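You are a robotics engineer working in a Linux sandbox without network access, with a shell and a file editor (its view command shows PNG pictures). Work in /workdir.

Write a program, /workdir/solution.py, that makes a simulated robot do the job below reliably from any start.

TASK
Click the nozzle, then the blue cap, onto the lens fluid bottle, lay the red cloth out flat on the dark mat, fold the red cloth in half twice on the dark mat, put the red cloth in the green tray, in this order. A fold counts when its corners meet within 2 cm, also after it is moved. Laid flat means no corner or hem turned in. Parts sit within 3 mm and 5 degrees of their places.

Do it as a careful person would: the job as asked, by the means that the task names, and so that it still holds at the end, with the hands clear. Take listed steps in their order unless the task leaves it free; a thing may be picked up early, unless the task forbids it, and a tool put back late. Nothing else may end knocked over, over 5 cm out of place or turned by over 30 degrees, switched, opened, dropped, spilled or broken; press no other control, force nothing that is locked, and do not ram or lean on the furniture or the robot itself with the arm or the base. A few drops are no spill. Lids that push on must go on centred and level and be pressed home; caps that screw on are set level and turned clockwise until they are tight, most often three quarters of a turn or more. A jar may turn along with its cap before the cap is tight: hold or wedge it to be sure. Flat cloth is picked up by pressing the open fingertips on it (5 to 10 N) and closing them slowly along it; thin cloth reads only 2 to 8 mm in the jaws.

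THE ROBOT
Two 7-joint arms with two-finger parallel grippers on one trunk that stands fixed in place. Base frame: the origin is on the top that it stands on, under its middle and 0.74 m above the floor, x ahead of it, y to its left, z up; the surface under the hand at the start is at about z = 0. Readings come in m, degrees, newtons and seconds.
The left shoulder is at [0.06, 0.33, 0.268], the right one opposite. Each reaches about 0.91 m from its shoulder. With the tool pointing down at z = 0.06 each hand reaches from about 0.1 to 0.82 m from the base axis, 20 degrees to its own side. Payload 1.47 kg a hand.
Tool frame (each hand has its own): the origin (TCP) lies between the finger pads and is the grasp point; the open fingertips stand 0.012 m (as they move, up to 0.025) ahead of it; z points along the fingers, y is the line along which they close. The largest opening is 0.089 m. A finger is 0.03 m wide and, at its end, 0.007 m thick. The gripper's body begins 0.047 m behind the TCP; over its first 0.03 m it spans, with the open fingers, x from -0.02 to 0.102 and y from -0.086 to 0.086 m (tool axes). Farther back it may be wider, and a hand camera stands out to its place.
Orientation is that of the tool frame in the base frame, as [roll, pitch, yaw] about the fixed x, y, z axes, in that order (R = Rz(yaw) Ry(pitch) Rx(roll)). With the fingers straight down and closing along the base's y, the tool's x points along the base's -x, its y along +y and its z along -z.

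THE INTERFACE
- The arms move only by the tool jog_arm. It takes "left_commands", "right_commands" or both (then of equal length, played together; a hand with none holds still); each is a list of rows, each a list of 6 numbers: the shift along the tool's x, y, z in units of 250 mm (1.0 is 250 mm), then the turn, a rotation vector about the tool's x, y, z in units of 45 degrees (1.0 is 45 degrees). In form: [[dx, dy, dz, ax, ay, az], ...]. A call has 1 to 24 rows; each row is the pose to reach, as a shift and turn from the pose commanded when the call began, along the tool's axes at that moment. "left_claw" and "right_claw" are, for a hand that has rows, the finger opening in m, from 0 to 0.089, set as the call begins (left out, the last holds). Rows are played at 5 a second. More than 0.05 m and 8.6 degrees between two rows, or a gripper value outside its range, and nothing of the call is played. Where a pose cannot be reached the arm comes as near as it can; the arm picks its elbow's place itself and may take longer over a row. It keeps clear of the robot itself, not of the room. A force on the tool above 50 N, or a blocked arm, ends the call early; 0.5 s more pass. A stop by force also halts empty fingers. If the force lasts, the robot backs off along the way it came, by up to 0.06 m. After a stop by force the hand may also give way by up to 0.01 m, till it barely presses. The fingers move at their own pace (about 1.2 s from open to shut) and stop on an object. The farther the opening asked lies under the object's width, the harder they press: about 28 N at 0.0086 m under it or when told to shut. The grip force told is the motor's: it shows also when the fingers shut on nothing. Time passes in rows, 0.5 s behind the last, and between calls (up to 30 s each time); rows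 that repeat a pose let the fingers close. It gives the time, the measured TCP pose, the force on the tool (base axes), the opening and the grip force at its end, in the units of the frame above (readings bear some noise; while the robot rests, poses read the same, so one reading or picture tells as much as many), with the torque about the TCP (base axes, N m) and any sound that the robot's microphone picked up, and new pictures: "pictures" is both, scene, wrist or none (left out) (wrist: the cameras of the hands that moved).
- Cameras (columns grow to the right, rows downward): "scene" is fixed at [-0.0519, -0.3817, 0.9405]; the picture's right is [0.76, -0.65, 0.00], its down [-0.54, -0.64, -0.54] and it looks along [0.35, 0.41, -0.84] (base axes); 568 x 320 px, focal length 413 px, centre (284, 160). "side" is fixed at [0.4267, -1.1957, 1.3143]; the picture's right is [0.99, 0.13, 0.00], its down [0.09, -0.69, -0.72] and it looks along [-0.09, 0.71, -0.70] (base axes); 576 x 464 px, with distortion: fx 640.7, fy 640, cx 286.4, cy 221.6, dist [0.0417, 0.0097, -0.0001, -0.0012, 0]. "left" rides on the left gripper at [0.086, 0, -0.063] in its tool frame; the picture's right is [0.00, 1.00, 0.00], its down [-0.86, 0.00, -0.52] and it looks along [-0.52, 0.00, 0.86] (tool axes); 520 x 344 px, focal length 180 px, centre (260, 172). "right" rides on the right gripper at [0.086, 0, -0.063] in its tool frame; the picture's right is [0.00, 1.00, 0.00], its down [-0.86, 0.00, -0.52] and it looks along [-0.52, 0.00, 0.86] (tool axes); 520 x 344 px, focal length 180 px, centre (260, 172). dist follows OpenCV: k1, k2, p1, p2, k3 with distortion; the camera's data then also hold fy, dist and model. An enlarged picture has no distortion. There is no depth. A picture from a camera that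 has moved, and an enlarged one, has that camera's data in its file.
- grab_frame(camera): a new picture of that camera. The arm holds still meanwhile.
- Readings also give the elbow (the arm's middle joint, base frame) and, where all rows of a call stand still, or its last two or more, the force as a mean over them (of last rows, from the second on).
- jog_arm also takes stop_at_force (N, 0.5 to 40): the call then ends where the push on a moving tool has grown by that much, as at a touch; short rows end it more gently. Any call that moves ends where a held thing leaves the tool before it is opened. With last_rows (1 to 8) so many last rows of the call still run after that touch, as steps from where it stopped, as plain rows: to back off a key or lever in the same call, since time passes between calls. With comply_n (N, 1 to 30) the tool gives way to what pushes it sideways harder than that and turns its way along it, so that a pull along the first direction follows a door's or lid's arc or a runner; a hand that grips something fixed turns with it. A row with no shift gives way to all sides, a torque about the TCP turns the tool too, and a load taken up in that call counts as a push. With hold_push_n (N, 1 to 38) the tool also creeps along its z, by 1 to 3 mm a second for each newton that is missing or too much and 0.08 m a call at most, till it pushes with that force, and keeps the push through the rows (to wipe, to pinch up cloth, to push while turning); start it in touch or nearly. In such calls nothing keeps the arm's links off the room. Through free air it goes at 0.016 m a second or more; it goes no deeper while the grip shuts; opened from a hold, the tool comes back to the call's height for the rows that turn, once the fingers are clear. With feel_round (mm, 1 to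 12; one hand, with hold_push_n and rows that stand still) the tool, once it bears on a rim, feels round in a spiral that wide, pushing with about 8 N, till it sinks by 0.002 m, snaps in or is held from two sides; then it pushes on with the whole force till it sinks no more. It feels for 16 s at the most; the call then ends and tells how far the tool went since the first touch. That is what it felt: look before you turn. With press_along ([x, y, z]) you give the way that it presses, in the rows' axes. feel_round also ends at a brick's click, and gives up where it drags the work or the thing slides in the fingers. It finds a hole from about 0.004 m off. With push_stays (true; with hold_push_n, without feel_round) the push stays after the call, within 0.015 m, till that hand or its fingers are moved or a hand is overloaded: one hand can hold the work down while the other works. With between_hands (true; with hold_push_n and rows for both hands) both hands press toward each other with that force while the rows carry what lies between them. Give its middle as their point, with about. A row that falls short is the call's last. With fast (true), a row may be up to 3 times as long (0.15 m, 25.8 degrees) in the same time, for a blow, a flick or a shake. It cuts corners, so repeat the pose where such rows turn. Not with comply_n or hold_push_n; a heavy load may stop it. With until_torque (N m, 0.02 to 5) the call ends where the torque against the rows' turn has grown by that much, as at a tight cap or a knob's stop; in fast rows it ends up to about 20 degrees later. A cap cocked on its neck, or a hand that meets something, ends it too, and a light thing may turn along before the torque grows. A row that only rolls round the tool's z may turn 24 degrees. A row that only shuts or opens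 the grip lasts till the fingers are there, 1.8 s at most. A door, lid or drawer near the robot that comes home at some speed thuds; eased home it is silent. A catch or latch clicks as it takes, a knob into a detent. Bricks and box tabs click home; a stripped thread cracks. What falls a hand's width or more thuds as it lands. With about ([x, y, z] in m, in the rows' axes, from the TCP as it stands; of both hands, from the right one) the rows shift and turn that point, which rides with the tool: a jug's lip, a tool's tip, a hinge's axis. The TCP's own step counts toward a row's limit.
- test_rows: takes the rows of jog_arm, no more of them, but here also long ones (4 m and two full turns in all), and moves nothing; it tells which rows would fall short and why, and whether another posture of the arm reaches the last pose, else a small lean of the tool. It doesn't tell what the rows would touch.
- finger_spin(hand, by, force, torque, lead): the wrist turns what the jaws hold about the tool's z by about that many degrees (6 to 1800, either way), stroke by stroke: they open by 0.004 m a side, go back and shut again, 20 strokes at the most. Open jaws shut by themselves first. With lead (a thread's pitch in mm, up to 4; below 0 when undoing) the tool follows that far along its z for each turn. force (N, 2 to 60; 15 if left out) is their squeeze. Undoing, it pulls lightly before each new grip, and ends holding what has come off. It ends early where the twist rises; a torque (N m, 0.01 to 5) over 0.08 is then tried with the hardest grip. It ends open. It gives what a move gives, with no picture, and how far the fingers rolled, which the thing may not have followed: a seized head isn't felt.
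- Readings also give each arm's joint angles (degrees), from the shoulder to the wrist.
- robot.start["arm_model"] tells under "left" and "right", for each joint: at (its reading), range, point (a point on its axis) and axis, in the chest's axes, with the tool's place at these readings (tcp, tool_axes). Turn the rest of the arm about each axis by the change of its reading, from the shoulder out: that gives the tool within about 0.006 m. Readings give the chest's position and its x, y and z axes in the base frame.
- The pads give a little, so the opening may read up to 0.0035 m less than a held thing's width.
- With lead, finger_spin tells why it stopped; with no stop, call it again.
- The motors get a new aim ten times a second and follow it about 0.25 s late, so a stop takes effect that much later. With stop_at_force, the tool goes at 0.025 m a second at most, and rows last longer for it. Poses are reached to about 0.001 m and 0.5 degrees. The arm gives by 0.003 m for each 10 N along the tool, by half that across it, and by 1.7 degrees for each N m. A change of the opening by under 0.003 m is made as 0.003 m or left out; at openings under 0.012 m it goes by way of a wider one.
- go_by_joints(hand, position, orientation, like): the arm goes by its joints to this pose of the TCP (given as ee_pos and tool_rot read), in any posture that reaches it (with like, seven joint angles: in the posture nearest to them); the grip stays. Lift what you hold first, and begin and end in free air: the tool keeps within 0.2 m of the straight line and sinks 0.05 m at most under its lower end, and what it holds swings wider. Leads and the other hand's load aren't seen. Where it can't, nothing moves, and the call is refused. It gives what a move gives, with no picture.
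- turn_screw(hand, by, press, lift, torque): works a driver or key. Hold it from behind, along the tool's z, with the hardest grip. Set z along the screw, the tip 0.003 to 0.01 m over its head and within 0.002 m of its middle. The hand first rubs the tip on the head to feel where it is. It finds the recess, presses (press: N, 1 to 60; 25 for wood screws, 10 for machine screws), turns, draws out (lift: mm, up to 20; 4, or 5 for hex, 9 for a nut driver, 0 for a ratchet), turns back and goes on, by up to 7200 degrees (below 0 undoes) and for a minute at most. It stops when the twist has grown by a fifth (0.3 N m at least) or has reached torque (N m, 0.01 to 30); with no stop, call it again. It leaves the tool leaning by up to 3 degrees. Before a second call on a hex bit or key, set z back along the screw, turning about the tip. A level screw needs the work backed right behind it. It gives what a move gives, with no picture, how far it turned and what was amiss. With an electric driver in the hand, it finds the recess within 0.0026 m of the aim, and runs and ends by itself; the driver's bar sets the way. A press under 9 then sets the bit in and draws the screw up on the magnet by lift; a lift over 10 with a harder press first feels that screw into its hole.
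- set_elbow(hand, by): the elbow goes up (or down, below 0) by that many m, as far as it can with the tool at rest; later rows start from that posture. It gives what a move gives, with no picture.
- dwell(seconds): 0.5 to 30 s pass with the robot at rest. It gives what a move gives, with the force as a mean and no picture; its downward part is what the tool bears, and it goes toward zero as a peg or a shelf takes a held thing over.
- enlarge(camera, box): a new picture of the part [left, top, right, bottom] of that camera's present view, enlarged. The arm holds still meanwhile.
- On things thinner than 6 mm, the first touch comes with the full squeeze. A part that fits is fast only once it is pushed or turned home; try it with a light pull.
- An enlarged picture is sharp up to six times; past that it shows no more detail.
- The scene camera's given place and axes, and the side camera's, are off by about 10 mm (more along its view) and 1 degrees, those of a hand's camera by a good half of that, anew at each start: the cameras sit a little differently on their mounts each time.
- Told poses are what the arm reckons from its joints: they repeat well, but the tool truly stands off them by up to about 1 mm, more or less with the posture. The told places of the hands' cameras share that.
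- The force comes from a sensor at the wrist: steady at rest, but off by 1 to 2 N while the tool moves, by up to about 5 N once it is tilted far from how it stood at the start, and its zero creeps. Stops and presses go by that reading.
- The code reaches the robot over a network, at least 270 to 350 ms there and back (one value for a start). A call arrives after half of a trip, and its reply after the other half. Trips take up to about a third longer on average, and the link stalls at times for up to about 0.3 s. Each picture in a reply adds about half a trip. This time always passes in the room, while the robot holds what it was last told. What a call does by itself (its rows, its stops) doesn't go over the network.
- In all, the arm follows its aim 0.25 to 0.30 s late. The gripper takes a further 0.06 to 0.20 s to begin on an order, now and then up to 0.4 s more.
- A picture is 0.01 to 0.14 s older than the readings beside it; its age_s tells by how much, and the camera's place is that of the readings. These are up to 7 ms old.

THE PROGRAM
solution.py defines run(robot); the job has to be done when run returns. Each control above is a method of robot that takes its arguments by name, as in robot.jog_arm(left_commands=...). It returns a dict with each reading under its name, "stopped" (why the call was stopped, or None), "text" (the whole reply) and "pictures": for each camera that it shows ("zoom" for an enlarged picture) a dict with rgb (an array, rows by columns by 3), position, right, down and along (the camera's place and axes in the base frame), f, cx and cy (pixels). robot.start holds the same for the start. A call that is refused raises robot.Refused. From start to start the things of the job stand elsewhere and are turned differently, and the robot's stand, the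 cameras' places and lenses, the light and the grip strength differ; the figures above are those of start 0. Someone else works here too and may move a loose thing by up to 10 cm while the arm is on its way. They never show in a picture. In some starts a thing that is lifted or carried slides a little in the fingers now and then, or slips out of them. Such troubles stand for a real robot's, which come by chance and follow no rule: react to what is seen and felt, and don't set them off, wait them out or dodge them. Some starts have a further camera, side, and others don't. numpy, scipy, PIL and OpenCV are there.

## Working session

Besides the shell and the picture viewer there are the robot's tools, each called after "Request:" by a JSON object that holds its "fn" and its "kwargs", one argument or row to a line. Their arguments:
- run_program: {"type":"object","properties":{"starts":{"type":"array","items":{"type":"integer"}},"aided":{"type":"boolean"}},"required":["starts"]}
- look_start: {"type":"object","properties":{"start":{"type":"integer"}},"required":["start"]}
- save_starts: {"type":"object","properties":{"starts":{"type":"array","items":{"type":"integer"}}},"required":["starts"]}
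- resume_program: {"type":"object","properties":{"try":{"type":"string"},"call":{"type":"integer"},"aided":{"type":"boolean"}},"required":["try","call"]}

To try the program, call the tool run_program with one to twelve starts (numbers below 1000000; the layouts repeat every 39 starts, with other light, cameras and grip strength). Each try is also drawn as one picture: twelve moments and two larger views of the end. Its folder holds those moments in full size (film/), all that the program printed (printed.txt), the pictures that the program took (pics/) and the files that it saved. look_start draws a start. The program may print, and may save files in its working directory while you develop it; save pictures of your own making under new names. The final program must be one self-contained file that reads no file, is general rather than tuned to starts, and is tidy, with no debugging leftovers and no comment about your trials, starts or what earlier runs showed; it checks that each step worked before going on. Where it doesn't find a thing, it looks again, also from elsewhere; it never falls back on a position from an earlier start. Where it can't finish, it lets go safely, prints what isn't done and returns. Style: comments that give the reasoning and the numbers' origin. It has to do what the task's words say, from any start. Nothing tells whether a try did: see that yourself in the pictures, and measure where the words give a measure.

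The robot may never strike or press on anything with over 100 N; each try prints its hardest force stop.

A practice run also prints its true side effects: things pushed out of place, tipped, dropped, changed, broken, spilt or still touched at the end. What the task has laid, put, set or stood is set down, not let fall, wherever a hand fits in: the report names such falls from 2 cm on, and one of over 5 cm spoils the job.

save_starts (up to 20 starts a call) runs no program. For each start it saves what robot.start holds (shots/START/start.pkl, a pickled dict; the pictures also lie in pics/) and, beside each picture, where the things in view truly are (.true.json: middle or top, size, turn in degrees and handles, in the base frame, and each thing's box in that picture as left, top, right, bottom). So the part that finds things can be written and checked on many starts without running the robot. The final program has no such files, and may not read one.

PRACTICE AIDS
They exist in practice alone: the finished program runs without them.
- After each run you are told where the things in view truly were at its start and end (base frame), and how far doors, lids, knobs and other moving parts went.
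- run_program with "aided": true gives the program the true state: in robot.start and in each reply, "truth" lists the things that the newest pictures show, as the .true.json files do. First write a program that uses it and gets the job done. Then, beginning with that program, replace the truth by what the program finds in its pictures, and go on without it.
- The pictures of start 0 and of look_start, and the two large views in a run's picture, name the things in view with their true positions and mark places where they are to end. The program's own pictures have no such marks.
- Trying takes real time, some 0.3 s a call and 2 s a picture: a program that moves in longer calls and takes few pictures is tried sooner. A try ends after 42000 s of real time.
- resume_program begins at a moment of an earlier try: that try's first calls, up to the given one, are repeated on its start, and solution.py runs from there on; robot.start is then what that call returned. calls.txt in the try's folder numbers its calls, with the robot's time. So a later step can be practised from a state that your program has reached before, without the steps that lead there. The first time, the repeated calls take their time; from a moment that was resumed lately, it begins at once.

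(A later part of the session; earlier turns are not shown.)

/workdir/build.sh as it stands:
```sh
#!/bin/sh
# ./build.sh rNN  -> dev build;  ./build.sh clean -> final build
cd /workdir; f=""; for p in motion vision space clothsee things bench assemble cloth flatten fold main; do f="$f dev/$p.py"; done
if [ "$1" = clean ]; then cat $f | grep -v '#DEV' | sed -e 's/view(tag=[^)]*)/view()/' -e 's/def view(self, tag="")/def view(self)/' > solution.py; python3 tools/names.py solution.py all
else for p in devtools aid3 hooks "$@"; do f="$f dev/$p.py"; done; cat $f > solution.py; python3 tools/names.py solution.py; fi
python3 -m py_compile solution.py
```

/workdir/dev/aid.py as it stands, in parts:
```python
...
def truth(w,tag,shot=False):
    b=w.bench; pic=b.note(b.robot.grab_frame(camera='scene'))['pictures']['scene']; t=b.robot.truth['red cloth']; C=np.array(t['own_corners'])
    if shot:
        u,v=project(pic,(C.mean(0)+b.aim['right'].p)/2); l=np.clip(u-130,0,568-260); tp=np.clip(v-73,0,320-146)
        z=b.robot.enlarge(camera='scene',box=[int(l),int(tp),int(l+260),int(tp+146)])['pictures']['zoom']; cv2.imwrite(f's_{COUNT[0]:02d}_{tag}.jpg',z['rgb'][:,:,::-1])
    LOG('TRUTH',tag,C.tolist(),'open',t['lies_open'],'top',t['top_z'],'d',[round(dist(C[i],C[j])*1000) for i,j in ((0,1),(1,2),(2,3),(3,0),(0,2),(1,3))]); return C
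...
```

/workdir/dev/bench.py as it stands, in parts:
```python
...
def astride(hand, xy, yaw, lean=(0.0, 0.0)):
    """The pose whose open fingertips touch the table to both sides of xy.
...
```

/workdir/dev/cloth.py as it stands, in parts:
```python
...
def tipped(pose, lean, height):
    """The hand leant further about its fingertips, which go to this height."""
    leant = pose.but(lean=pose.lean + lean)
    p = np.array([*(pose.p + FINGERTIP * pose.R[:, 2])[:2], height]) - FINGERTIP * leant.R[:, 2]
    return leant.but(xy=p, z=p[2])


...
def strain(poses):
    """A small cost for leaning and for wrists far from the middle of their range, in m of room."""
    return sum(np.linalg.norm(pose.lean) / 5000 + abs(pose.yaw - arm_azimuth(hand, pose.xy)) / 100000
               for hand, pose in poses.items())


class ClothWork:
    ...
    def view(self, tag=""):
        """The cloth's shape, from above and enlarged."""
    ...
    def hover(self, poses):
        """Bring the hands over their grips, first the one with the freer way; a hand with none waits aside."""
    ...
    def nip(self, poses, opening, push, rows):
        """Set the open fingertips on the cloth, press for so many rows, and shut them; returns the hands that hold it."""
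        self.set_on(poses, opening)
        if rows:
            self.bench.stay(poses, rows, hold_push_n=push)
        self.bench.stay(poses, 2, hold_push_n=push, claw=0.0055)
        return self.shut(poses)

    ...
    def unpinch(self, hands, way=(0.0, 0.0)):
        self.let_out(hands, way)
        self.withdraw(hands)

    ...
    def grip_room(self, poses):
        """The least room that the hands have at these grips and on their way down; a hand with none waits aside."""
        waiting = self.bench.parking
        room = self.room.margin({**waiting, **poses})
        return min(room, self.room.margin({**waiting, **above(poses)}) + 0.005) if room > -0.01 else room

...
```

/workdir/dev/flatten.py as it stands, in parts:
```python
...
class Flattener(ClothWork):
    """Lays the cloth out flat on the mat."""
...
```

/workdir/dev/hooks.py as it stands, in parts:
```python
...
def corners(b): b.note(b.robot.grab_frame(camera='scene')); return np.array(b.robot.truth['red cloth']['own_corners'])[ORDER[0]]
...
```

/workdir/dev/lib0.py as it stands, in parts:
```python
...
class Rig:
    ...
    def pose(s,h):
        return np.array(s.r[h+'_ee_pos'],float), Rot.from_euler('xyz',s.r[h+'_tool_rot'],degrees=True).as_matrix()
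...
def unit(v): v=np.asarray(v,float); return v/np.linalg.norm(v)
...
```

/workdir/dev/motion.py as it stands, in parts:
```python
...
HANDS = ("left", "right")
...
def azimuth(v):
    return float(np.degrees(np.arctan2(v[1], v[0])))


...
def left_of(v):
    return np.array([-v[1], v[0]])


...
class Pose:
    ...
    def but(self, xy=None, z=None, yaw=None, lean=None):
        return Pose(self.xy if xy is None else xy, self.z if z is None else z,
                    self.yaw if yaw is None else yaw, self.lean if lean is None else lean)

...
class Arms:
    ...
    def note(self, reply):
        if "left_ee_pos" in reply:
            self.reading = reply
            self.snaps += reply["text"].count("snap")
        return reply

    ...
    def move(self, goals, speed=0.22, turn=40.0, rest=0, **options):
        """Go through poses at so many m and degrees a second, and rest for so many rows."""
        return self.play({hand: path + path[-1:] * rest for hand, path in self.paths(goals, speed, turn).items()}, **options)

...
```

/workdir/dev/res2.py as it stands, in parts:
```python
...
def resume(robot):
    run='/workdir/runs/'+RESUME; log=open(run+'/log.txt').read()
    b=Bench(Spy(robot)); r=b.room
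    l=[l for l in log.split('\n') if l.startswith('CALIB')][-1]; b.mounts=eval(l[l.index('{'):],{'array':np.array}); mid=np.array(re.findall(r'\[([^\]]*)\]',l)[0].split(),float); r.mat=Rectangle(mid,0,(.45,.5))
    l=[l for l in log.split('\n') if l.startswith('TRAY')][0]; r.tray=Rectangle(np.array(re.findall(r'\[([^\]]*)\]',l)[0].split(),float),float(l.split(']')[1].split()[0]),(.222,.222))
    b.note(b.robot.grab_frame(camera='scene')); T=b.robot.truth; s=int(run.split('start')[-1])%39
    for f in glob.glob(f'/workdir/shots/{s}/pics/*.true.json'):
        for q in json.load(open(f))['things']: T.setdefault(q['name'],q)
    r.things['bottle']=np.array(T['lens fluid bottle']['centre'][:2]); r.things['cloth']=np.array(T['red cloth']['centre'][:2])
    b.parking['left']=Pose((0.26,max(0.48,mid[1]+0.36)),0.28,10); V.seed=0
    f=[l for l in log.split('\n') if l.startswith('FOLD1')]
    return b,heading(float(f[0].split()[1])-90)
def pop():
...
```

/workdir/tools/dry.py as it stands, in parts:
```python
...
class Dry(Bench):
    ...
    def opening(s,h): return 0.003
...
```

```bash
cd /workdir && sed -i 's/return b,heading(float(f\[0\].split()\[1\])-90)/return b,heading(float(f[0].split()[1])-90) if f else None/' dev/res2.py && cat > dev/r48.py <<'EOF'
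RESUME=open('/workdir/resume.txt').read().strip()
def experiment(fo,closed,spec):
    b=fo.bench; fl=Flattener(b); sh=fl.view(tag='flat')
    for D,h,run_,lean in spec['tries']:
        k=int(np.argmax(sh.missing)); c=sh.corners[k]; out=unit(c-sh.middle); m=sh.missing[k]; j=int(np.argmax(sh.C[:,:2]@out))
        print('missing',(sh.missing*1000).round(),sh.angles.round(),'try',D,h,run_,lean)
        if m<0.007: break
        def show(tag):
            b.note(b.robot.grab_frame(camera='scene')); q=np.array(b.robot.truth['red cloth']['own_corners'])[j]; p=b.aim[hand]
            print(' %s out %.0f side %.0f z %.0f w%.0f;'%(tag,1000*(q[:2]-p.xy)@out,1000*(q[:2]-p.xy)@left_of(out),q[2]*1000,b.opening(hand)*1e4),end='')
        opts=[{hd:astride(hd,c-out*(m+D/1000),azimuth(out)+t)} for hd in HANDS for t in (90,-90)]
        poses=max(opts,key=lambda p:min(fl.grip_room(p),0.01)-strain(p)); hand,=poses; pose=poses[hand]
        fl.hover(poses); show('over'); fl.nip(poses,0.045,6,2); show('pinch')
        up=tipped(pose,out*lean,h/1000); b.move({hand:up},speed=0.08,rest=3); show('up')
        b.move({hand:up.but(xy=up.xy-out*run_/2000)},speed=0.05,rest=1); show('half')
        low=tipped(pose.but(xy=pose.xy-out*run_/1000),out*0,0.005); b.move({hand:low},speed=0.05,rest=1); show('low')
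        fl.unpinch([hand],-out); show('free'); print(); sh=fl.view(tag='flat')
    print('missing',(sh.missing*1000).round(),sh.angles.round())
EOF
echo 110_start71 > resume.txt; echo "tries=[(45,22,40,0),(40,25,40,25)]" > queue.txt; ./build.sh res2 r48
```

```text
(no output)
```

Request:
{"fn": "resume_program", "kwargs": {
  "try": "110_start71",
  "call": 67,
  "aided": true
}}

```text
start 71: the program ran to its end; ended at 224 s after 52 calls; force stops 0; side effects: none; picture: runs/111_start71/film.png
truly, at the start (base frame, m): lens fluid bottle middle [0.325, -0.105, 0.037], turned 75.0 degrees; white dropper nozzle middle [0.085, -0.093, 0.014], turned 83.0 degrees; blue dropper cap middle [0.314, -0.189, 0.01], turned -108.0 degrees; red cloth middle [0.303, -0.299, 0.016], its own corners [[0.217, -0.235, 0.01], [0.269, -0.281, 0.001], [0.283, -0.427, 0.001], [0.428, -0.292, 0.001]], 31% lying open; dark mat top [0.405, 0.18, 0.0], turned 90.0 degrees; cloth tray top [0.538, -0.16, 0.004], turned -99.0 degrees; pegged wooden platter middle [0.305, -0.62, 0.019], turned -90.0 degrees; red spindle knob middle [0.12, -0.715, 0.01], turned 90.0 degrees; brass collar middle [0.12, -0.635, 0.004], turned 90.0 degrees; grey lens cup middle [0.12, -0.805, 0.011], turned 90.0 degrees; nylon glide ring middle [0.12, -0.545, 0.006], turned 90.0 degrees; iron carousel foot middle [0.315, -0.875, 0.042], turned -90.0 degrees; green tray middle [0.538, -0.16, 0.011], turned -99.0 degrees; blue-taped lens middle [0.215, -1.04, 0.029], turned -80.0 degrees
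truly, at the end (base frame, m): lens fluid bottle middle [0.325, -0.105, 0.037], turned 75.0 degrees; white dropper nozzle middle [0.085, -0.093, 0.014], turned 83.0 degrees; blue dropper cap middle [0.314, -0.189, 0.01], turned -108.0 degrees; red cloth middle [0.381, 0.151, 0.005], its own corners [[0.538, 0.024, 0.009], [0.441, 0.203, 0.001], [0.272, 0.324, 0.001], [0.254, 0.03, 0.001]], 70% lying open; dark mat top [0.405, 0.18, 0.0], turned 90.0 degrees; cloth tray top [0.538, -0.16, 0.004], turned -99.0 degrees; pegged wooden platter middle [0.305, -0.62, 0.019], turned -90.0 degrees; nylon glide ring middle [0.12, -0.545, 0.006], turned 90.0 degrees; green tray middle [0.538, -0.16, 0.011], turned -99.0 degrees; brass collar middle [0.12, -0.635, 0.004], turned 90.0 degrees
tries=[(45,22,40,0),(40,25,40,25)]
missing [15.  4.  6.  2.] [127.  96. 101.  95.] try 45 22 40 0
 over out 41 side 1 z 1 w888; pinch out 28 side 3 z 1 w20; up out 25 side 2 z 1 w20; half out 25 side 2 z 1 w20; low out 35 side 1 z 1 w20; free out 65 side -1 z 1 w888;
missing [90.  4.  8.  2.] [123.  96.  97.  88.] try 40 25 40 25
 over out 41 side -4 z 1 w888; pinch out 17 side 0 z 1 w25; up out 29 side -1 z 11 w25; half out 30 side -1 z 11 w25; low out 26 side -2 z 1 w25; free out 47 side -9 z 1 w888;
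missing [153.  11.   7.   8.] [109.  97. 100.  88.]
t223
```

```bash
cd /workdir && cat build.sh && wc -l dev/*.py | tail -70 && cat dev/flatten.py
```

```text
#!/bin/sh
# ./build.sh rNN  -> dev build;  ./build.sh clean -> final build
cd /workdir; f=""; for p in motion vision space clothsee things bench assemble cloth flatten fold main; do f="$f dev/$p.py"; done
if [ "$1" = clean ]; then cat $f | grep -v '#DEV' | sed -e 's/view(tag=[^)]*)/view()/' -e 's/def view(self, tag="")/def view(self)/' > solution.py; python3 tools/names.py solution.py all
else for p in devtools aid3 hooks "$@"; do f="$f dev/$p.py"; done; cat $f > solution.py; python3 tools/names.py solution.py; fi
python3 -m py_compile solution.py
     92 dev/lib0.py
     59 dev/main.py
     60 dev/main_v1.py
     64 dev/main_v2.py
     65 dev/main_v3.py
     64 dev/main_v4.py
     74 dev/main_v5.py
     58 dev/main_v6.py
     58 dev/main_v7.py
    233 dev/motion.py
    215 dev/motion_v4.py
    410 dev/old_cloth.py
     34 dev/r10.py
     17 dev/r11.py
     46 dev/r12.py
      9 dev/r13.py
     26 dev/r14.py
     57 dev/r15.py
     48 dev/r16.py
     34 dev/r17.py
     37 dev/r18.py
     42 dev/r19.py
     52 dev/r20.py
     78 dev/r21.py
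      2 dev/r22.py
     40 dev/r23.py
     28 dev/r24.py
     44 dev/r25.py
     45 dev/r26.py
     25 dev/r27.py
     27 dev/r28.py
     26 dev/r29.py
     20 dev/r30.py
     34 dev/r31.py
     41 dev/r32.py
     56 dev/r33.py
      1 dev/r34.py
     40 dev/r35.py
      1 dev/r36.py
      8 dev/r37.py
     24 dev/r38.py
     10 dev/r39.py
      1 dev/r40.py
      1 dev/r41.py
      8 dev/r42.py
     24 dev/r43.py
      1 dev/r44.py
     17 dev/r45.py
      1 dev/r46.py
      1 dev/r47.py
     18 dev/r48.py
      3 dev/r6.py
      9 dev/r7.py
     27 dev/r8.py
     43 dev/r9.py
     21 dev/res.py
     20 dev/res2.py
     78 dev/space.py
     75 dev/space_v4.py
    137 dev/things.py
    226 dev/vision.py
     37 dev/x1.py
     18 dev/x2.py
     34 dev/x3.py
     56 dev/x4.py
    133 dev/x5.py
    110 dev/x6.py
     69 dev/x7.py
     34 dev/xbase.py
  19068 total

PATIENCE = 3000     # seconds of the robot's time after which no new attempt on the cloth is begun


def grips_at(shape, tip, toward):
    """Places to pinch a tip, each with the azimuth of the ridge that the jaws will raise; the best first."""
    arms = sorted(tip.arms, key=lambda arm: -arm @ toward)
    if tip.square or (shape.layered and 72 < tip.angle < 108):
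        # A square corner is taken just inside one hem, best with the ridge along the line that will be
        # pulled taut; a tab stays under the outer finger, which later draws the ridge out again.
        grips = [(tip.xy + along * (0.013 + tip.turned_in) + across * 0.031, azimuth(-along))
                 for along, across in (arms, arms[::-1])]
        grips = [grip for grip in grips if shape.depth(grip[0]) > 0.007]
        if grips:
            return grips
    # Otherwise go in toward the bulk of the cloth nearby: a crease made close to a corner stays as a dog-ear.
    cloth = shape.plan.place(np.argwhere(shape.mask)[::5, ::-1])
    inward = unit(cloth[np.linalg.norm(cloth - tip.xy, axis=1) < 0.06].mean(axis=0) - tip.xy)
    if tip.angle > 140:
        return [(tip.xy + inward * 0.031, azimuth(inward) + 90 + turn) for turn in (0, 30, -30)]
    return [(tip.xy + inward * 0.045, azimuth(-inward) + turn) for turn in (0, 35, -35)]


def pair_worth(shape, a, b):
    """How well two tips promise to open the cloth. Best are the two ends of one hem."""
    length, worth = dist(a.xy, b.xy), 0.0
    for tip, other in ((a, b), (b, a)):
        aside = np.degrees(np.arccos(np.clip(max(arm @ unit(other.xy - tip.xy) for arm in tip.arms), -1, 1)))
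        worth += tip.chance * np.interp(aside, (12, 35), (2.0, 1.0))
    # Tips farther apart than a hem is long would fold the cloth to a triangle.
    return worth + np.interp(length, (0.15, 0.27, 0.305, 0.33), (0.0, 1.0, 1.0, -0.5 if shape.area < 0.4 * SIDE ** 2 else -2.5))


def hem_pairs(shape, corner):
    """(worth, corner, point) for points part of the way along a corner's two hems.

    Hung from such a pair, the cloth lets the corner's other hem fall straight, which brings out the next corner.
    """
    for way, length in itertools.product((1, -1), (0.17, 0.2, 0.145)):
        along = shape.follow(corner, way)
        beyond = along[np.linalg.norm(shape.line[along] - corner.xy, axis=1) > length]
        if len(beyond):
            point = Tip(shape, beyond[0])
            point.angle, point.chance = 180, 0.0
            point.k = "h"  #DEV
            # Of a heap, hardly any other tip is what it seems.
            yield 2 * corner.chance + 8 * min(shape.straight_run(corner, way), 0.15) - 3 * abs(length - 0.17) \
                + (0.7 if shape.area < 0.4 * SIDE ** 2 else -0.4), corner, point


def tip_pairs(shape):
    """(worth, tip, tip) for all ways to take up a cloth that isn't open yet."""
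    pairs = [(pair_worth(shape, a, b), a, b) for a, b in itertools.combinations(shape.tips, 2)]
    return pairs + [pair for tip in shape.tips if tip.chance > 0.4 for pair in hem_pairs(shape, tip)]


def side_pairs(shape, avoid):
    """(worth, corner, corner) for the four sides of an open cloth. The side toward `avoid` had better hang free."""
    tips = [shape.corner_tip(k) for k in range(4)]
    return [(5 + a.chance + b.chance - (a.turned_in > 0) - (b.turned_in > 0) - unit(a.xy + b.xy - 2 * shape.middle) @ avoid, a, b)
            for a, b in zip(tips, np.roll(tips, -1))]


class Flattener(ClothWork):
    """Lays the cloth out flat on the mat."""

    def __init__(self, bench):
        super().__init__(bench)
        self.random = np.random.default_rng(0)
        self.begin()
        # The flat cloth is to lie as far right as tray and bottle allow, for the right arm's reach.
        mat = self.room.mat
        for y in np.arange(max(mat.middle[1] - 0.06, 0.10), mat.middle[1] + 0.08, 0.01):
            sheet = Rectangle((0.41, y), 0, (SIDE + 0.08, SIDE))
            hem = np.linspace(*sheet.corners()[2:], 9)
            if self.room.tray.outside(hem).min() > 0.04 and sheet.outside(self.room.things["bottle"]) > 0.07:
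                break
        self.place = sheet.middle

    def begin(self):
        self.areas, self.missed = [], []        # the areas that led to a hang, and where a pinch came up empty
        self.chanciness = 0.0                   # grows with every hang, so that no choice is repeated for ever
        self.rehung = 0                         # how often the open cloth has been hung anew with this face up
        self.forget_lie()

    def forget_lie(self):
        """Drop what is known about the way the cloth lies now."""
        self.last_held, self.held_side, self.turned = [], np.zeros(2), False
        self.swept, self.swept_ears, self.pulls, self.pressed = [], [], 0, False

    def lay_flat(self, loose):
        """Spread the cloth by its best corners until it lies open, then sweep out what is left.

        After a fold that failed, `loose` tells where the cloth's own corners lie.
        """
        self.begin()
        setbacks = 0
        for count in itertools.count():
            if self.bench.reading["time"] > PATIENCE:
                raise Failed("the cloth would not lie flat")
            shape = self.view(tag="flat")
            try:
                if count == 0 and loose and shape.area < 0.6 * SIDE ** 2:
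                    self.unfold(shape, loose)
                elif setbacks % 4 == 3:
                    # Three moves in a row have gone amiss where the cloth lies now.
                    self.fetch(shape)
                elif not self.lies_open(shape):
                    self.open_up(shape)
                elif not self.touch_up(shape, 0.0004 * np.clip(count - 2, 0, 5)):
                    return shape
                setbacks = 0
            except Setback as setback:
                print("Trying again:", setback)
                setbacks += 1

    def lies_open(self, shape):
        # Turned over, the cloth has the strip that was held lying on its top, and is that much shorter.
        area, side = (0.64, 0.18) if self.turned else (0.78, 0.21)
        return shape.area > area * SIDE ** 2 and shape.sides.min() > side and shape.missing.max() < 0.06

    def unfold(self, shape, loose):
        """Lift a strip by the top layer at its two loose corners, or a packet at its one."""
        shape.layered = True
        for tip in shape.tips:
            tip.chance = np.exp(-min(dist(tip.xy, xy) for xy in loose) / 0.06)
        self.hang_anew(shape, tip_pairs(shape) if len(loose) == 2 else [])

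    def open_up(self, shape):
        """Hang a cloth that lies in folds from its most promising tips."""
        area = shape.area / SIDE ** 2
        stuck = any(area < before + 0.03 for before in self.areas[-1:])
        self.areas.append(area)
        self.rehung = 0
        if area < 0.6 and len(self.areas) > 3 and max(self.areas[-3:]) < max(self.areas[:-3]) + 0.03:
            # Three times in vain: the hands keep taking several layers at once. Hung from one layer, the others drop.
            shape.layered, self.areas = True, []
            return self.hang_anew(shape, [])
        # The same two tips again would only bring the same result.
        self.hang_anew(shape, [(worth - 2.0 * (stuck and self.was_held(a.xy) and self.was_held(b.xy)), a, b)
                               for worth, a, b in tip_pairs(shape)])

    def was_held(self, xy):
        return any(dist(xy, held) < 0.07 for held in self.last_held)

    def touch_up(self, shape, slack):
        """Do the one thing that the open cloth needs most. False if it lies flat already.

        Creases add up with handling and shorten the cloth, so its measures may fall short by some slack.
        """
        on_mat = self.room.mat.outside(shape.line).max() < 0.002 + 2 * slack and self.room.tray.outside(shape.line).min() > 0.005
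        faults, turn_over = self.faults(shape, 0.02), False
        LOG("FAULTS", [(round(1000 * f[0]), f[1], f[2]) for f in faults if f[0] > 0.008], "angles", shape.angles.round(), "on mat", on_mat, "rehung", self.rehung)  #DEV
        # A large flap falls open when the cloth hangs; a small one has set, and is swept open if it lies on top.
        if on_mat and (self.turned or self.rehung or max(self.faults(shape, 0.16))[0] < 0.028):
            if self.sweep_ear(shape):
                return True
            if not self.turned and not shape.ears.any():
                if self.sweep_worst(shape, faults):
                    return True
                # Creases shorten a lane a little, but a turned hem costs 15 mm and 5 % of the area.
                if max(faults)[0] < 0.015 + slack:
                    self.pulls += 1
                    if self.pulls <= 3 and self.square_up(shape):
                        return True
                    if shape.diagonals.min() > DIAGONAL - 0.01 - slack and shape.hems.min() > SIDE - 0.01 - slack \
                            and shape.area > (SIDE - 0.0007 - slack) ** 2:
                        return self.press_corners(shape)
            # What has hung free and been swept, and is still there, is folded under: it has to come to the top.
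            has_set = any(not self.was_held(corner) for corner in shape.corners[shape.ears & (shape.angles > 119)])
            turn_over = not self.turned and (has_set or self.rehung >= 2 and (shape.ears.any() or max(faults)[0] > 0.012))
        self.rehung, self.areas = 0 if turn_over else self.rehung + 1, []
        self.hang_anew(shape, side_pairs(shape, self.held_side * (3.0 if self.turned else 0.4)), turn_over)
        return True

    def hang_anew(self, shape, pairs, turn_over=False):
        """Spread the cloth by two tips, or if no two can be had, fetch it by one."""
        for poses, path, way in itertools.islice(self.plan_spread(shape, pairs, turn_over), 4):
            if self.feasible(poses, path):
                return self.spread(poses, path, way, shape.layered, turn_over)
        self.fetch(shape)

    def get_over(self, poses):
        try:
            self.hover(poses)
        except Setback:
            return False
        return True

    def feasible(self, poses, path):
        """Bring the hands over their grips, and ask the robot whether it could go on from there."""
        return self.get_over(poses) and self.bench.can_go({hand: [poses[hand]] + steps for hand, steps in by_hand(path).items()})

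    def fetch(self, shape):
        """Lift the cloth by one tip, so that it unfolds by its weight, and draw it out on the mat."""
        options = []
        for tip in shape.tips:
            worth = tip.chance + 0.2 * self.random.random()
            for xy, ridge in grips_at(shape, tip, tip.arms[0])[:2]:
                for hand in HANDS:
                    for yaw in (ridge, ridge + 180):
                        pose = astride(hand, xy, yaw)
                        # In the end the cloth trails behind the hand as it lay, with the same face up.
                        last = pose.yaw + wrap(azimuth(-self.DRAW[hand]) - azimuth(tip.inward))
                        twist = abs(last - arm_azimuth(hand, self.place))
                        if self.grip_room({hand: pose}) > 0:
                            cost = np.linalg.norm(pose.lean) / 30 + max(twist - 100, 0) / 200 + arm_radius(hand, xy)
                            options.append((worth - cost - 30 * strain({hand: pose}), hand, pose, last))
        if not options:
            raise Failed("the cloth shows no tip to take it by")
        _, hand, pose, last = max(options, key=lambda option: option[0])
        mark(self, [pose.xy], "fetch " + hand[0]); LOG("FETCH", hand)  #DEV
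        self.hover({hand: pose})
        if self.pinch({hand: pose}, shape.layered):
            self.forget_lie()
            self.draw_out(hand, last)
        else:
            self.withdraw([hand])

    DRAW = {"left": heading(80), "right": heading(-80)}     # each hand draws toward its own side

    def draw_out(self, hand, yaw):
        """Carry the cloth, hanging from one hand, to the other side of the mat and draw it back across."""
        bench, way = self.bench, self.DRAW[hand]
        held = bench.aim[hand].but(lean=(0, 0))
        yaw = np.clip(yaw, *(arm_azimuth(hand, self.place) + np.array([-125, 125])))
        middle = self.room.mat.middle
        ends = [Pose(self.place + way * 0.15 + (-0.05, 0.03 + aside), 0.03, yaw) for aside in np.arange(0, 0.08, 0.01)]
        end = max(ends, key=lambda end: min(self.room.margin({hand: within_reach(hand, end.but(xy=end.xy + way * 0.02))}), 0.008)).xy
        start = end - way * 0.335
        start[1] = np.clip(start[1], middle[1] - 0.13, bench.parking["left"].xy[1] - 0.22)
        # Hanging by a corner the cloth is 0.41 m long; from 0.54 m it clears the bottle.
        high = [held.but(z=0.25), held.but(z=0.54), Pose((held.xy + start) / 2, 0.54, (held.yaw + yaw) / 2),
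                Pose(start, 0.48, yaw)]
        self.carry([{hand: pose} for pose in high], rest=5)
        low = [Pose(start + way * 0.01, 0.40, yaw)] + [Pose(end + way * run, z, yaw) for run, z in ((-0.025, 0.07), (0.005, 0.045), (0, 0.03))]
< truncated lines 314-344 >
...ble ways (score, grips, path, direction of the lay) for these tips in these hands."""
        line = unit(left.xy - right.xy)
        if abs(wrap(90 - azimuth(line))) > 115:
            return
        stances = itertools.product(self.stances(shape, "left", left, -line), self.stances(shape, "right", right, line))
        grips = ((a + b, dict(zip(HANDS, poses))) for (a, b), poses in
                 sorted((tuple(zip(*pair)) for pair in stances), key=lambda pair: sum(pair[0])))
        for cost, poses in itertools.islice((grip for grip in grips if self.grip_room(grip[1]) > 0.002), 6):
            # Drawn on the way that it already trails, the cloth keeps the same face up.
            middle, turn = midpoint(poses), wrap(90 - bearing(poses))
            way = 1 if ((middle - shape.middle) @ heading(-turn) > -0.02) != turn_over else -1
            hang = np.array([0.225 if way > 0 else self.room.mat.middle[0] + 0.19, self.place[1]])
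            # Off the mat the cloth goes up first, to pass over the bottle.
            shares = np.linspace(0, 1, 7) ** (1 if self.room.mat.outside(shape.middle) < 0 else 2.2)
            slack = np.clip(width(poses) - 0.2, 0, 0.02)
            path = [carried(upright(poses), middle + (hang - middle) * t, z, turn * t, -slack)
                    for t, z in zip(shares, (0.14, 0.25, 0.36, 0.38, 0.38, 0.38, 0.38))]
            # Near the end of its range a wrist stops turning along, and the cloth twists instead.
            twist = 0.0
            for step, share in zip(path, shares):
                for hand, limits in (("left", (-150, 140)), ("right", (-105, 190))):
                    free, middle_yaw = step[hand].yaw, arm_azimuth(hand, step[hand].xy)
                    yaw = free + (np.clip(free, *limits) - free) * min(1, 3 * share)
                    step[hand].yaw = np.clip(yaw, middle_yaw - 163, middle_yaw + 163)
                    twist = max(twist, abs(step[hand].yaw - free))
            steps = [poses] + [eased(step) for step in path]
            halfway = [{hand: a[hand].toward(b[hand], 0.5) for hand in HANDS} for a, b in zip(steps, steps[1:])]
            room = min(self.path_room(path), *(self.room.margin(step) + 0.005 for step in halfway))
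            if room > 0.002:
                room = min(room, 0.01) + min(self.path_room(self.lay_path(path[-1], way, self.place[1])[-1:]), 0) / 2
                yield room + way / 300 - (abs(turn) + 10 * twist) / 30000 - cost, poses, path, way

    def lay_path(self, poses, way, y):
        """Steps that draw the hanging cloth down; the last is where the hands end after letting go.

        Its lower hem hangs 0.275 m under the hands and first skims the mat, which uncurls it. Drawing it up
        to 0.04 m farther than it is long, as the mat allows, pulls pleats out. The hands land moving a little
        backward, so that the tab beyond the jaws is not tucked under.
        """
        far = min(self.room.mat.middle[0] - 0.07, 0.315)
        steps = ((0.0, 0.283), (0.06, 0.258), (0.125, 0.2), ((0.125 + far) / 2, 0.12), (far, 0.045), (far - 0.003, 0.03), (far + 0.02, 0.03))
        return [carried(upright(poses), np.array([midpoint(poses)[0] + way * run, y]), z) for run, z in steps]

    def pull_taut(self):
        """Part the hands until the cloth between them pulls with 2 N, then ease off."""
        bench = self.bench
        poses = dict(bench.aim)
        middle, z = midpoint(poses), poses["left"].z
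        # Grips on opposite corners are 0.35 m apart; a pull along that line would skew the weave.
        bench.move(carried(poses, middle, z, wider=0.34 - width(poses)), speed=0.025, stop_at_force=2)
        return carried(poses, middle, z, wider=width(bench.aim) - 0.005 - width(poses))

    def spread(self, poses, path, way, layered, turn_over):
        """Hang the cloth from two tips, pull them apart and draw it down flat across the mat."""
        bench = self.bench
        mark(self, [p.xy for p in poses.values()], "way %d" % way); LOG("WAY", way)  #DEV
        held = self.pinch(poses, layered)
        self.missed = [] if len(held) == 2 else self.missed + [poses[hand].xy for hand in HANDS if hand not in held]
        if len(held) < 2:
            return self.unpinch(HANDS)
        self.forget_lie()
        single = [hand for hand in HANDS if self.holds_one_layer(hand)]
        if layered and len(single) == 1:
            # Two hands would only lay the fold down as it is; hung from one layer, it falls open.
            self.unpinch([OTHER[single[0]]])
            return self.go_on_alone(single)
        self.carry(path)
        taut = self.pull_taut()
        held = self.holding(HANDS)
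        LOG("TAUT %.3f" % width(taut), held)  #DEV
        if len(held) < 2:
            return self.go_on_alone(held)
        bench.move(taut, rest=5)
        lays = [self.lay_path(taut, way, self.place[1] + aside) for aside in np.arange(0, 0.09, 0.01)]
        lay = max(lays, key=lambda lay: min(self.path_room(lay[3:]), 0.008))
        # The arms cut corners, so they rest before they turn back.
        self.carry(lay[:-2], speed=0.15, rest=1)
        self.carry(lay[-2:-1], speed=0.06)
        self.last_held, self.held_side, self.turned = [pose.xy for pose in lay[-1].values()], np.array([way, 0.0]), turn_over
        self.unpinch(HANDS, self.held_side)
        self.room.things["cloth"] = midpoint(lay[-1]) - self.held_side * 0.13

    def go_on_alone(self, held):
        """Send the empty hands aside, and draw the cloth out with the one that still holds it."""
        for hand in HANDS:
            if hand not in held:
                self.bench.park(hand)
        for hand in held:
            self.draw_out(hand, self.bench.aim[hand].yaw)

    @staticmethod
    def faults(shape, inset):
        """(shortfall, side, share) for the lanes along the middle and so far inside both hems, toward each side."""
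        return [(SIDE - np.ptp(shape.span(*shape.lane(side, share))), side, share)
                for side in range(4) for share in (inset, 0.5, 1 - inset)]

    def sweep_ear(self, shape):
        """Sweep once along a hem and out over a dog-ear. True if anything was done."""
        for k in np.flatnonzero(shape.ears):
            corner = shape.corners[k]
            under_strip = self.turned and (corner - shape.middle) @ self.held_side > 0
            if under_strip or any(dist(corner, xy) < 0.06 for xy in self.swept_ears):
                continue
            self.swept_ears.append(corner)
            # The hands work best side by side.
            lanes = sorted((shape.lane(k, 0.06), shape.lane(k - 1, 0.94)), key=lambda lane: abs(lane[1][0] - lane[0][0]))
            if self.sweep_lane(shape, *lanes[0], 1.5 * shape.missing[k]):
                return True
        return False

    def sweep_worst(self, shape, faults):
        """Sweep along the lane that falls shortest, unless that has proved of no use. True if anything was done."""
        options, swept = [], self.swept
        for shortfall, side, share in faults:
            start, end = shape.lane(side, share)
            # The fault lies at the end where the outline falls back, or else where the shading is uneven.
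            cut = dist(start, end) - shape.span(start, end)[1]
            start, end = shape.lane(side, np.clip(share, 0.06, 0.94))
            way = unit(end - start)
            rough = shape.roughness(end - way * 0.08, end - way * 0.006)
            in_vain = [was for xy, along, was in swept if was < shortfall + 0.004
                       and dist(xy, end) < 0.06 and (along @ way > 0.7 or shortfall > 0.014)]
            if shortfall > 0.008 and not in_vain and sum(was < shortfall + 0.004 for _, _, was in swept[-2:]) < 2:
                options.append((shortfall + 2 * cut + rough / 50 + 0.004 * way @ self.held_side, shortfall, start, end))
        for _, shortfall, start, end in sorted(options, key=lambda option: -option[0]) if len(swept) < 6 else []:
            if self.sweep_lane(shape, start, end, shortfall):
                swept.append((end, unit(end - start), shortfall))
                return True
        return False

    def sweep_lane(self, shape, start, end, shortfall):
        """Sweep out a lane's far end, with both hands or else with one. False if there is no room for either."""
        way, length = unit(end - start), dist(start, end)
        # The finger starts behind the free edge of anything that is folded back, as far as the
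        # 0.125 m between the hands allow, and runs out past the hem.
        pin = np.clip(length - 0.2, 0.022, 0.045)
        begin = max(length - shortfall - 0.035, pin + 0.125)
        return self.sweep(*(start + way * run for run in (pin, begin, min(SIDE + 0.012, length + 0.07))), shape.middle) \
            or self.smooth(end - way * (min(shortfall, 0.03) + 0.025), way)

    def smooth(self, start, way, pause=0):
        """Press the shut fingers on the cloth and open them: the rear one holds it, the front one sweeps."""
        bench, opening, options = self.bench, 0.069, []
        for hand, turn in itertools.product(HANDS, (90, -90)):
            first = astride(hand, start, azimuth(way) + turn)
            last = first.but(xy=first.xy + way * opening / 2)
            room = min(self.grip_room({hand: first}), self.grip_room({hand: last}))
            options.append((min(room, 0.015) - strain({hand: first}) - (room < 0), room, hand, first, last))
        _, room, hand, first, last = max(options, key=lambda option: option[0])
        LOG("SMOOTH room %.3f" % room, hand, start, way)  #DEV
        if room < 0 or not self.get_over({hand: first}):
            return False
        mark(self, [start, start + way * opening], "smooth")  #DEV
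        self.set_on({hand: first}, 0.012)
        bench.stay([hand], 2, hold_push_n=5)
        # The fingertips draw back as they part; in steps, the push keeps up with that.
        for share in (0.4, 0.7, 1.0):
            bench.move({hand: first.toward(last, share).but(z=bench.aim[hand].z)},
                       speed=0.035, rest=1, hold_push_n=5, claw=share * opening)
            if pause and share == 0.7:
                bench.stay([hand], 4, hold_push_n=15)
                bench.note(bench.robot.dwell(seconds=pause))
                bench.stay([hand], 4, hold_push_n=5)
        self.withdraw([hand])
        true_z(self, "smooth %d" % pause)  #DEV
        return True

    def sweep(self, pin, start, end, middle):
        """Hold the cloth down with one hand and slide the other's fingertips over it. False if they can't."""
        bench, way, options = self.bench, unit(end - start), []
        inward = left_of(way) * np.sign(left_of(way) @ (middle - pin))
        # The arms don't cross.
        hands = [hand for hand, side in zip(HANDS, (1, -1)) if side * (end - pin)[1] > -0.08]
        for hand, (inset, back) in itertools.product(hands, ((0.0, 0), (0.0, 14), (0.03, 14))):
            # The hand that holds may lean back toward its shoulder, out of the other arm's way.
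            held = heading(arm_azimuth(OTHER[hand], pin)) * back
            for lean, side, turn in np.ndindex(3, 2, 4):
                poses = {hand: by_fingertips(hand, start, azimuth(way) + 90 + 180 * side, way * 12 * lean),
                         OTHER[hand]: by_fingertips(OTHER[hand], pin + inward * inset, azimuth(way) + 90 * turn, held)}
                last = within_reach(hand, poses[hand].but(xy=poses[hand].xy + end - start))
                room = min(self.grip_room(poses), self.grip_room({**poses, hand: last}))
                options.append((min(room, 0.015) - strain(poses) - inset / 3 - (room < 0), room, hand, poses, last))
        _, room, hand, poses, last = max(options, key=lambda option: option[0])
        LOG("SWEEP room %.3f" % room, hand, start, end)  #DEV
        if room < 0 or not self.get_over(poses):
            return False
        mark(self, [start, end], "sweep")  #DEV
        self.set_on(poses, 0.012)
        bench.stay([OTHER[hand]], 3, hold_push_n=8)
        bench.stay([hand], 2, hold_push_n=3)
        bench.move({hand: last.but(z=bench.aim[hand].z)}, speed=0.04, rest=1, hold_push_n=3)
        # A finger that drags much harder than it presses has caught in a wrinkle, and would lift the cloth.
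        if -bench.force(hand)[:2] @ way > 5:
            LOG("SNAG", bench.force(hand))  #DEV
            bench.shift([hand], -way * 0.015, 0.003, speed=0.05)
            bench.stay(HANDS, 2, claw=0.025)
        self.withdraw(HANDS)
        return True

    def square_up(self, shape):
        """Pull the shorter diagonal out: a woven cloth keeps a skew, which would part the folded corners."""
        diagonals = shape.diagonals
        LOG("SKEW", diagonals)  #DEV
        if np.ptp(diagonals) < 0.007 and diagonals.min() > DIAGONAL - 0.008:
            return False
        ends = shape.corners[int(np.argmin(diagonals))::2]
        for a, b in (ends, ends[::-1]):
            way = unit(b - a)
            if self.sweep(a + way * 0.04, b - way * 0.04, b + way * (np.ptp(diagonals) / 2 + 0.006 - 0.04), shape.middle):
                return True
        return False

    def corner_heights(self, shape):
        """How high the flat cloth's corners stand. Seen from aside, a raised corner moves against the lines of its hems."""
        picture = self.bench.look("left", shape.middle + (0, 0.25), 0.42, 0)
        other = find_cloth(self.bench.close_up("left", picture, at_height(shape.line, 0.002)), self.room.mat, shape.middle, 0.26)
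        if other is None or dist(other.middle, shape.middle) > 0.01:
            raise Setback("the cloth is no longer where it was")
        parallax, heights = (shape.plan.camera - other.plan.camera)[:2] / 0.42, []
        for corner in shape.corners:
            out = unit(corner - shape.middle)
            before, after = ((view.line @ out).max() - (view.corners @ out).max() for view in (shape, other))
            heights.append((after - before) * (parallax @ out) / max((parallax @ out) ** 2, 0.05))
        LOG("HEIGHTS", (1000 * np.array(heights)).round(1), "true", [round(1000 * min(shape.C, key=lambda q: dist(q[:2], c))[2]) for c in shape.corners], "at", [round(azimuth(c - shape.middle)) for c in shape.corners], "par", parallax)  #DEV
        return np.array(heights)

    def press_corners(self, shape):
        """Smooth down corners that stand up, since they would tuck under when the cloth is laid. True if anything was done."""
        shape.heights = self.corner_heights(shape)
        # Flat corners measure within 3 mm. One that stands right up may even seem to lie under the mat.
        raised = [] if self.pressed else shape.corners[np.abs(shape.heights) > 0.003]
        self.pressed = True
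        if len(raised): iron_trial(self, shape, raised)  #DEV
        return any([self.smooth(corner - unit(corner - shape.middle) * 0.056, unit(corner - shape.middle), 20) for corner in raised])
```

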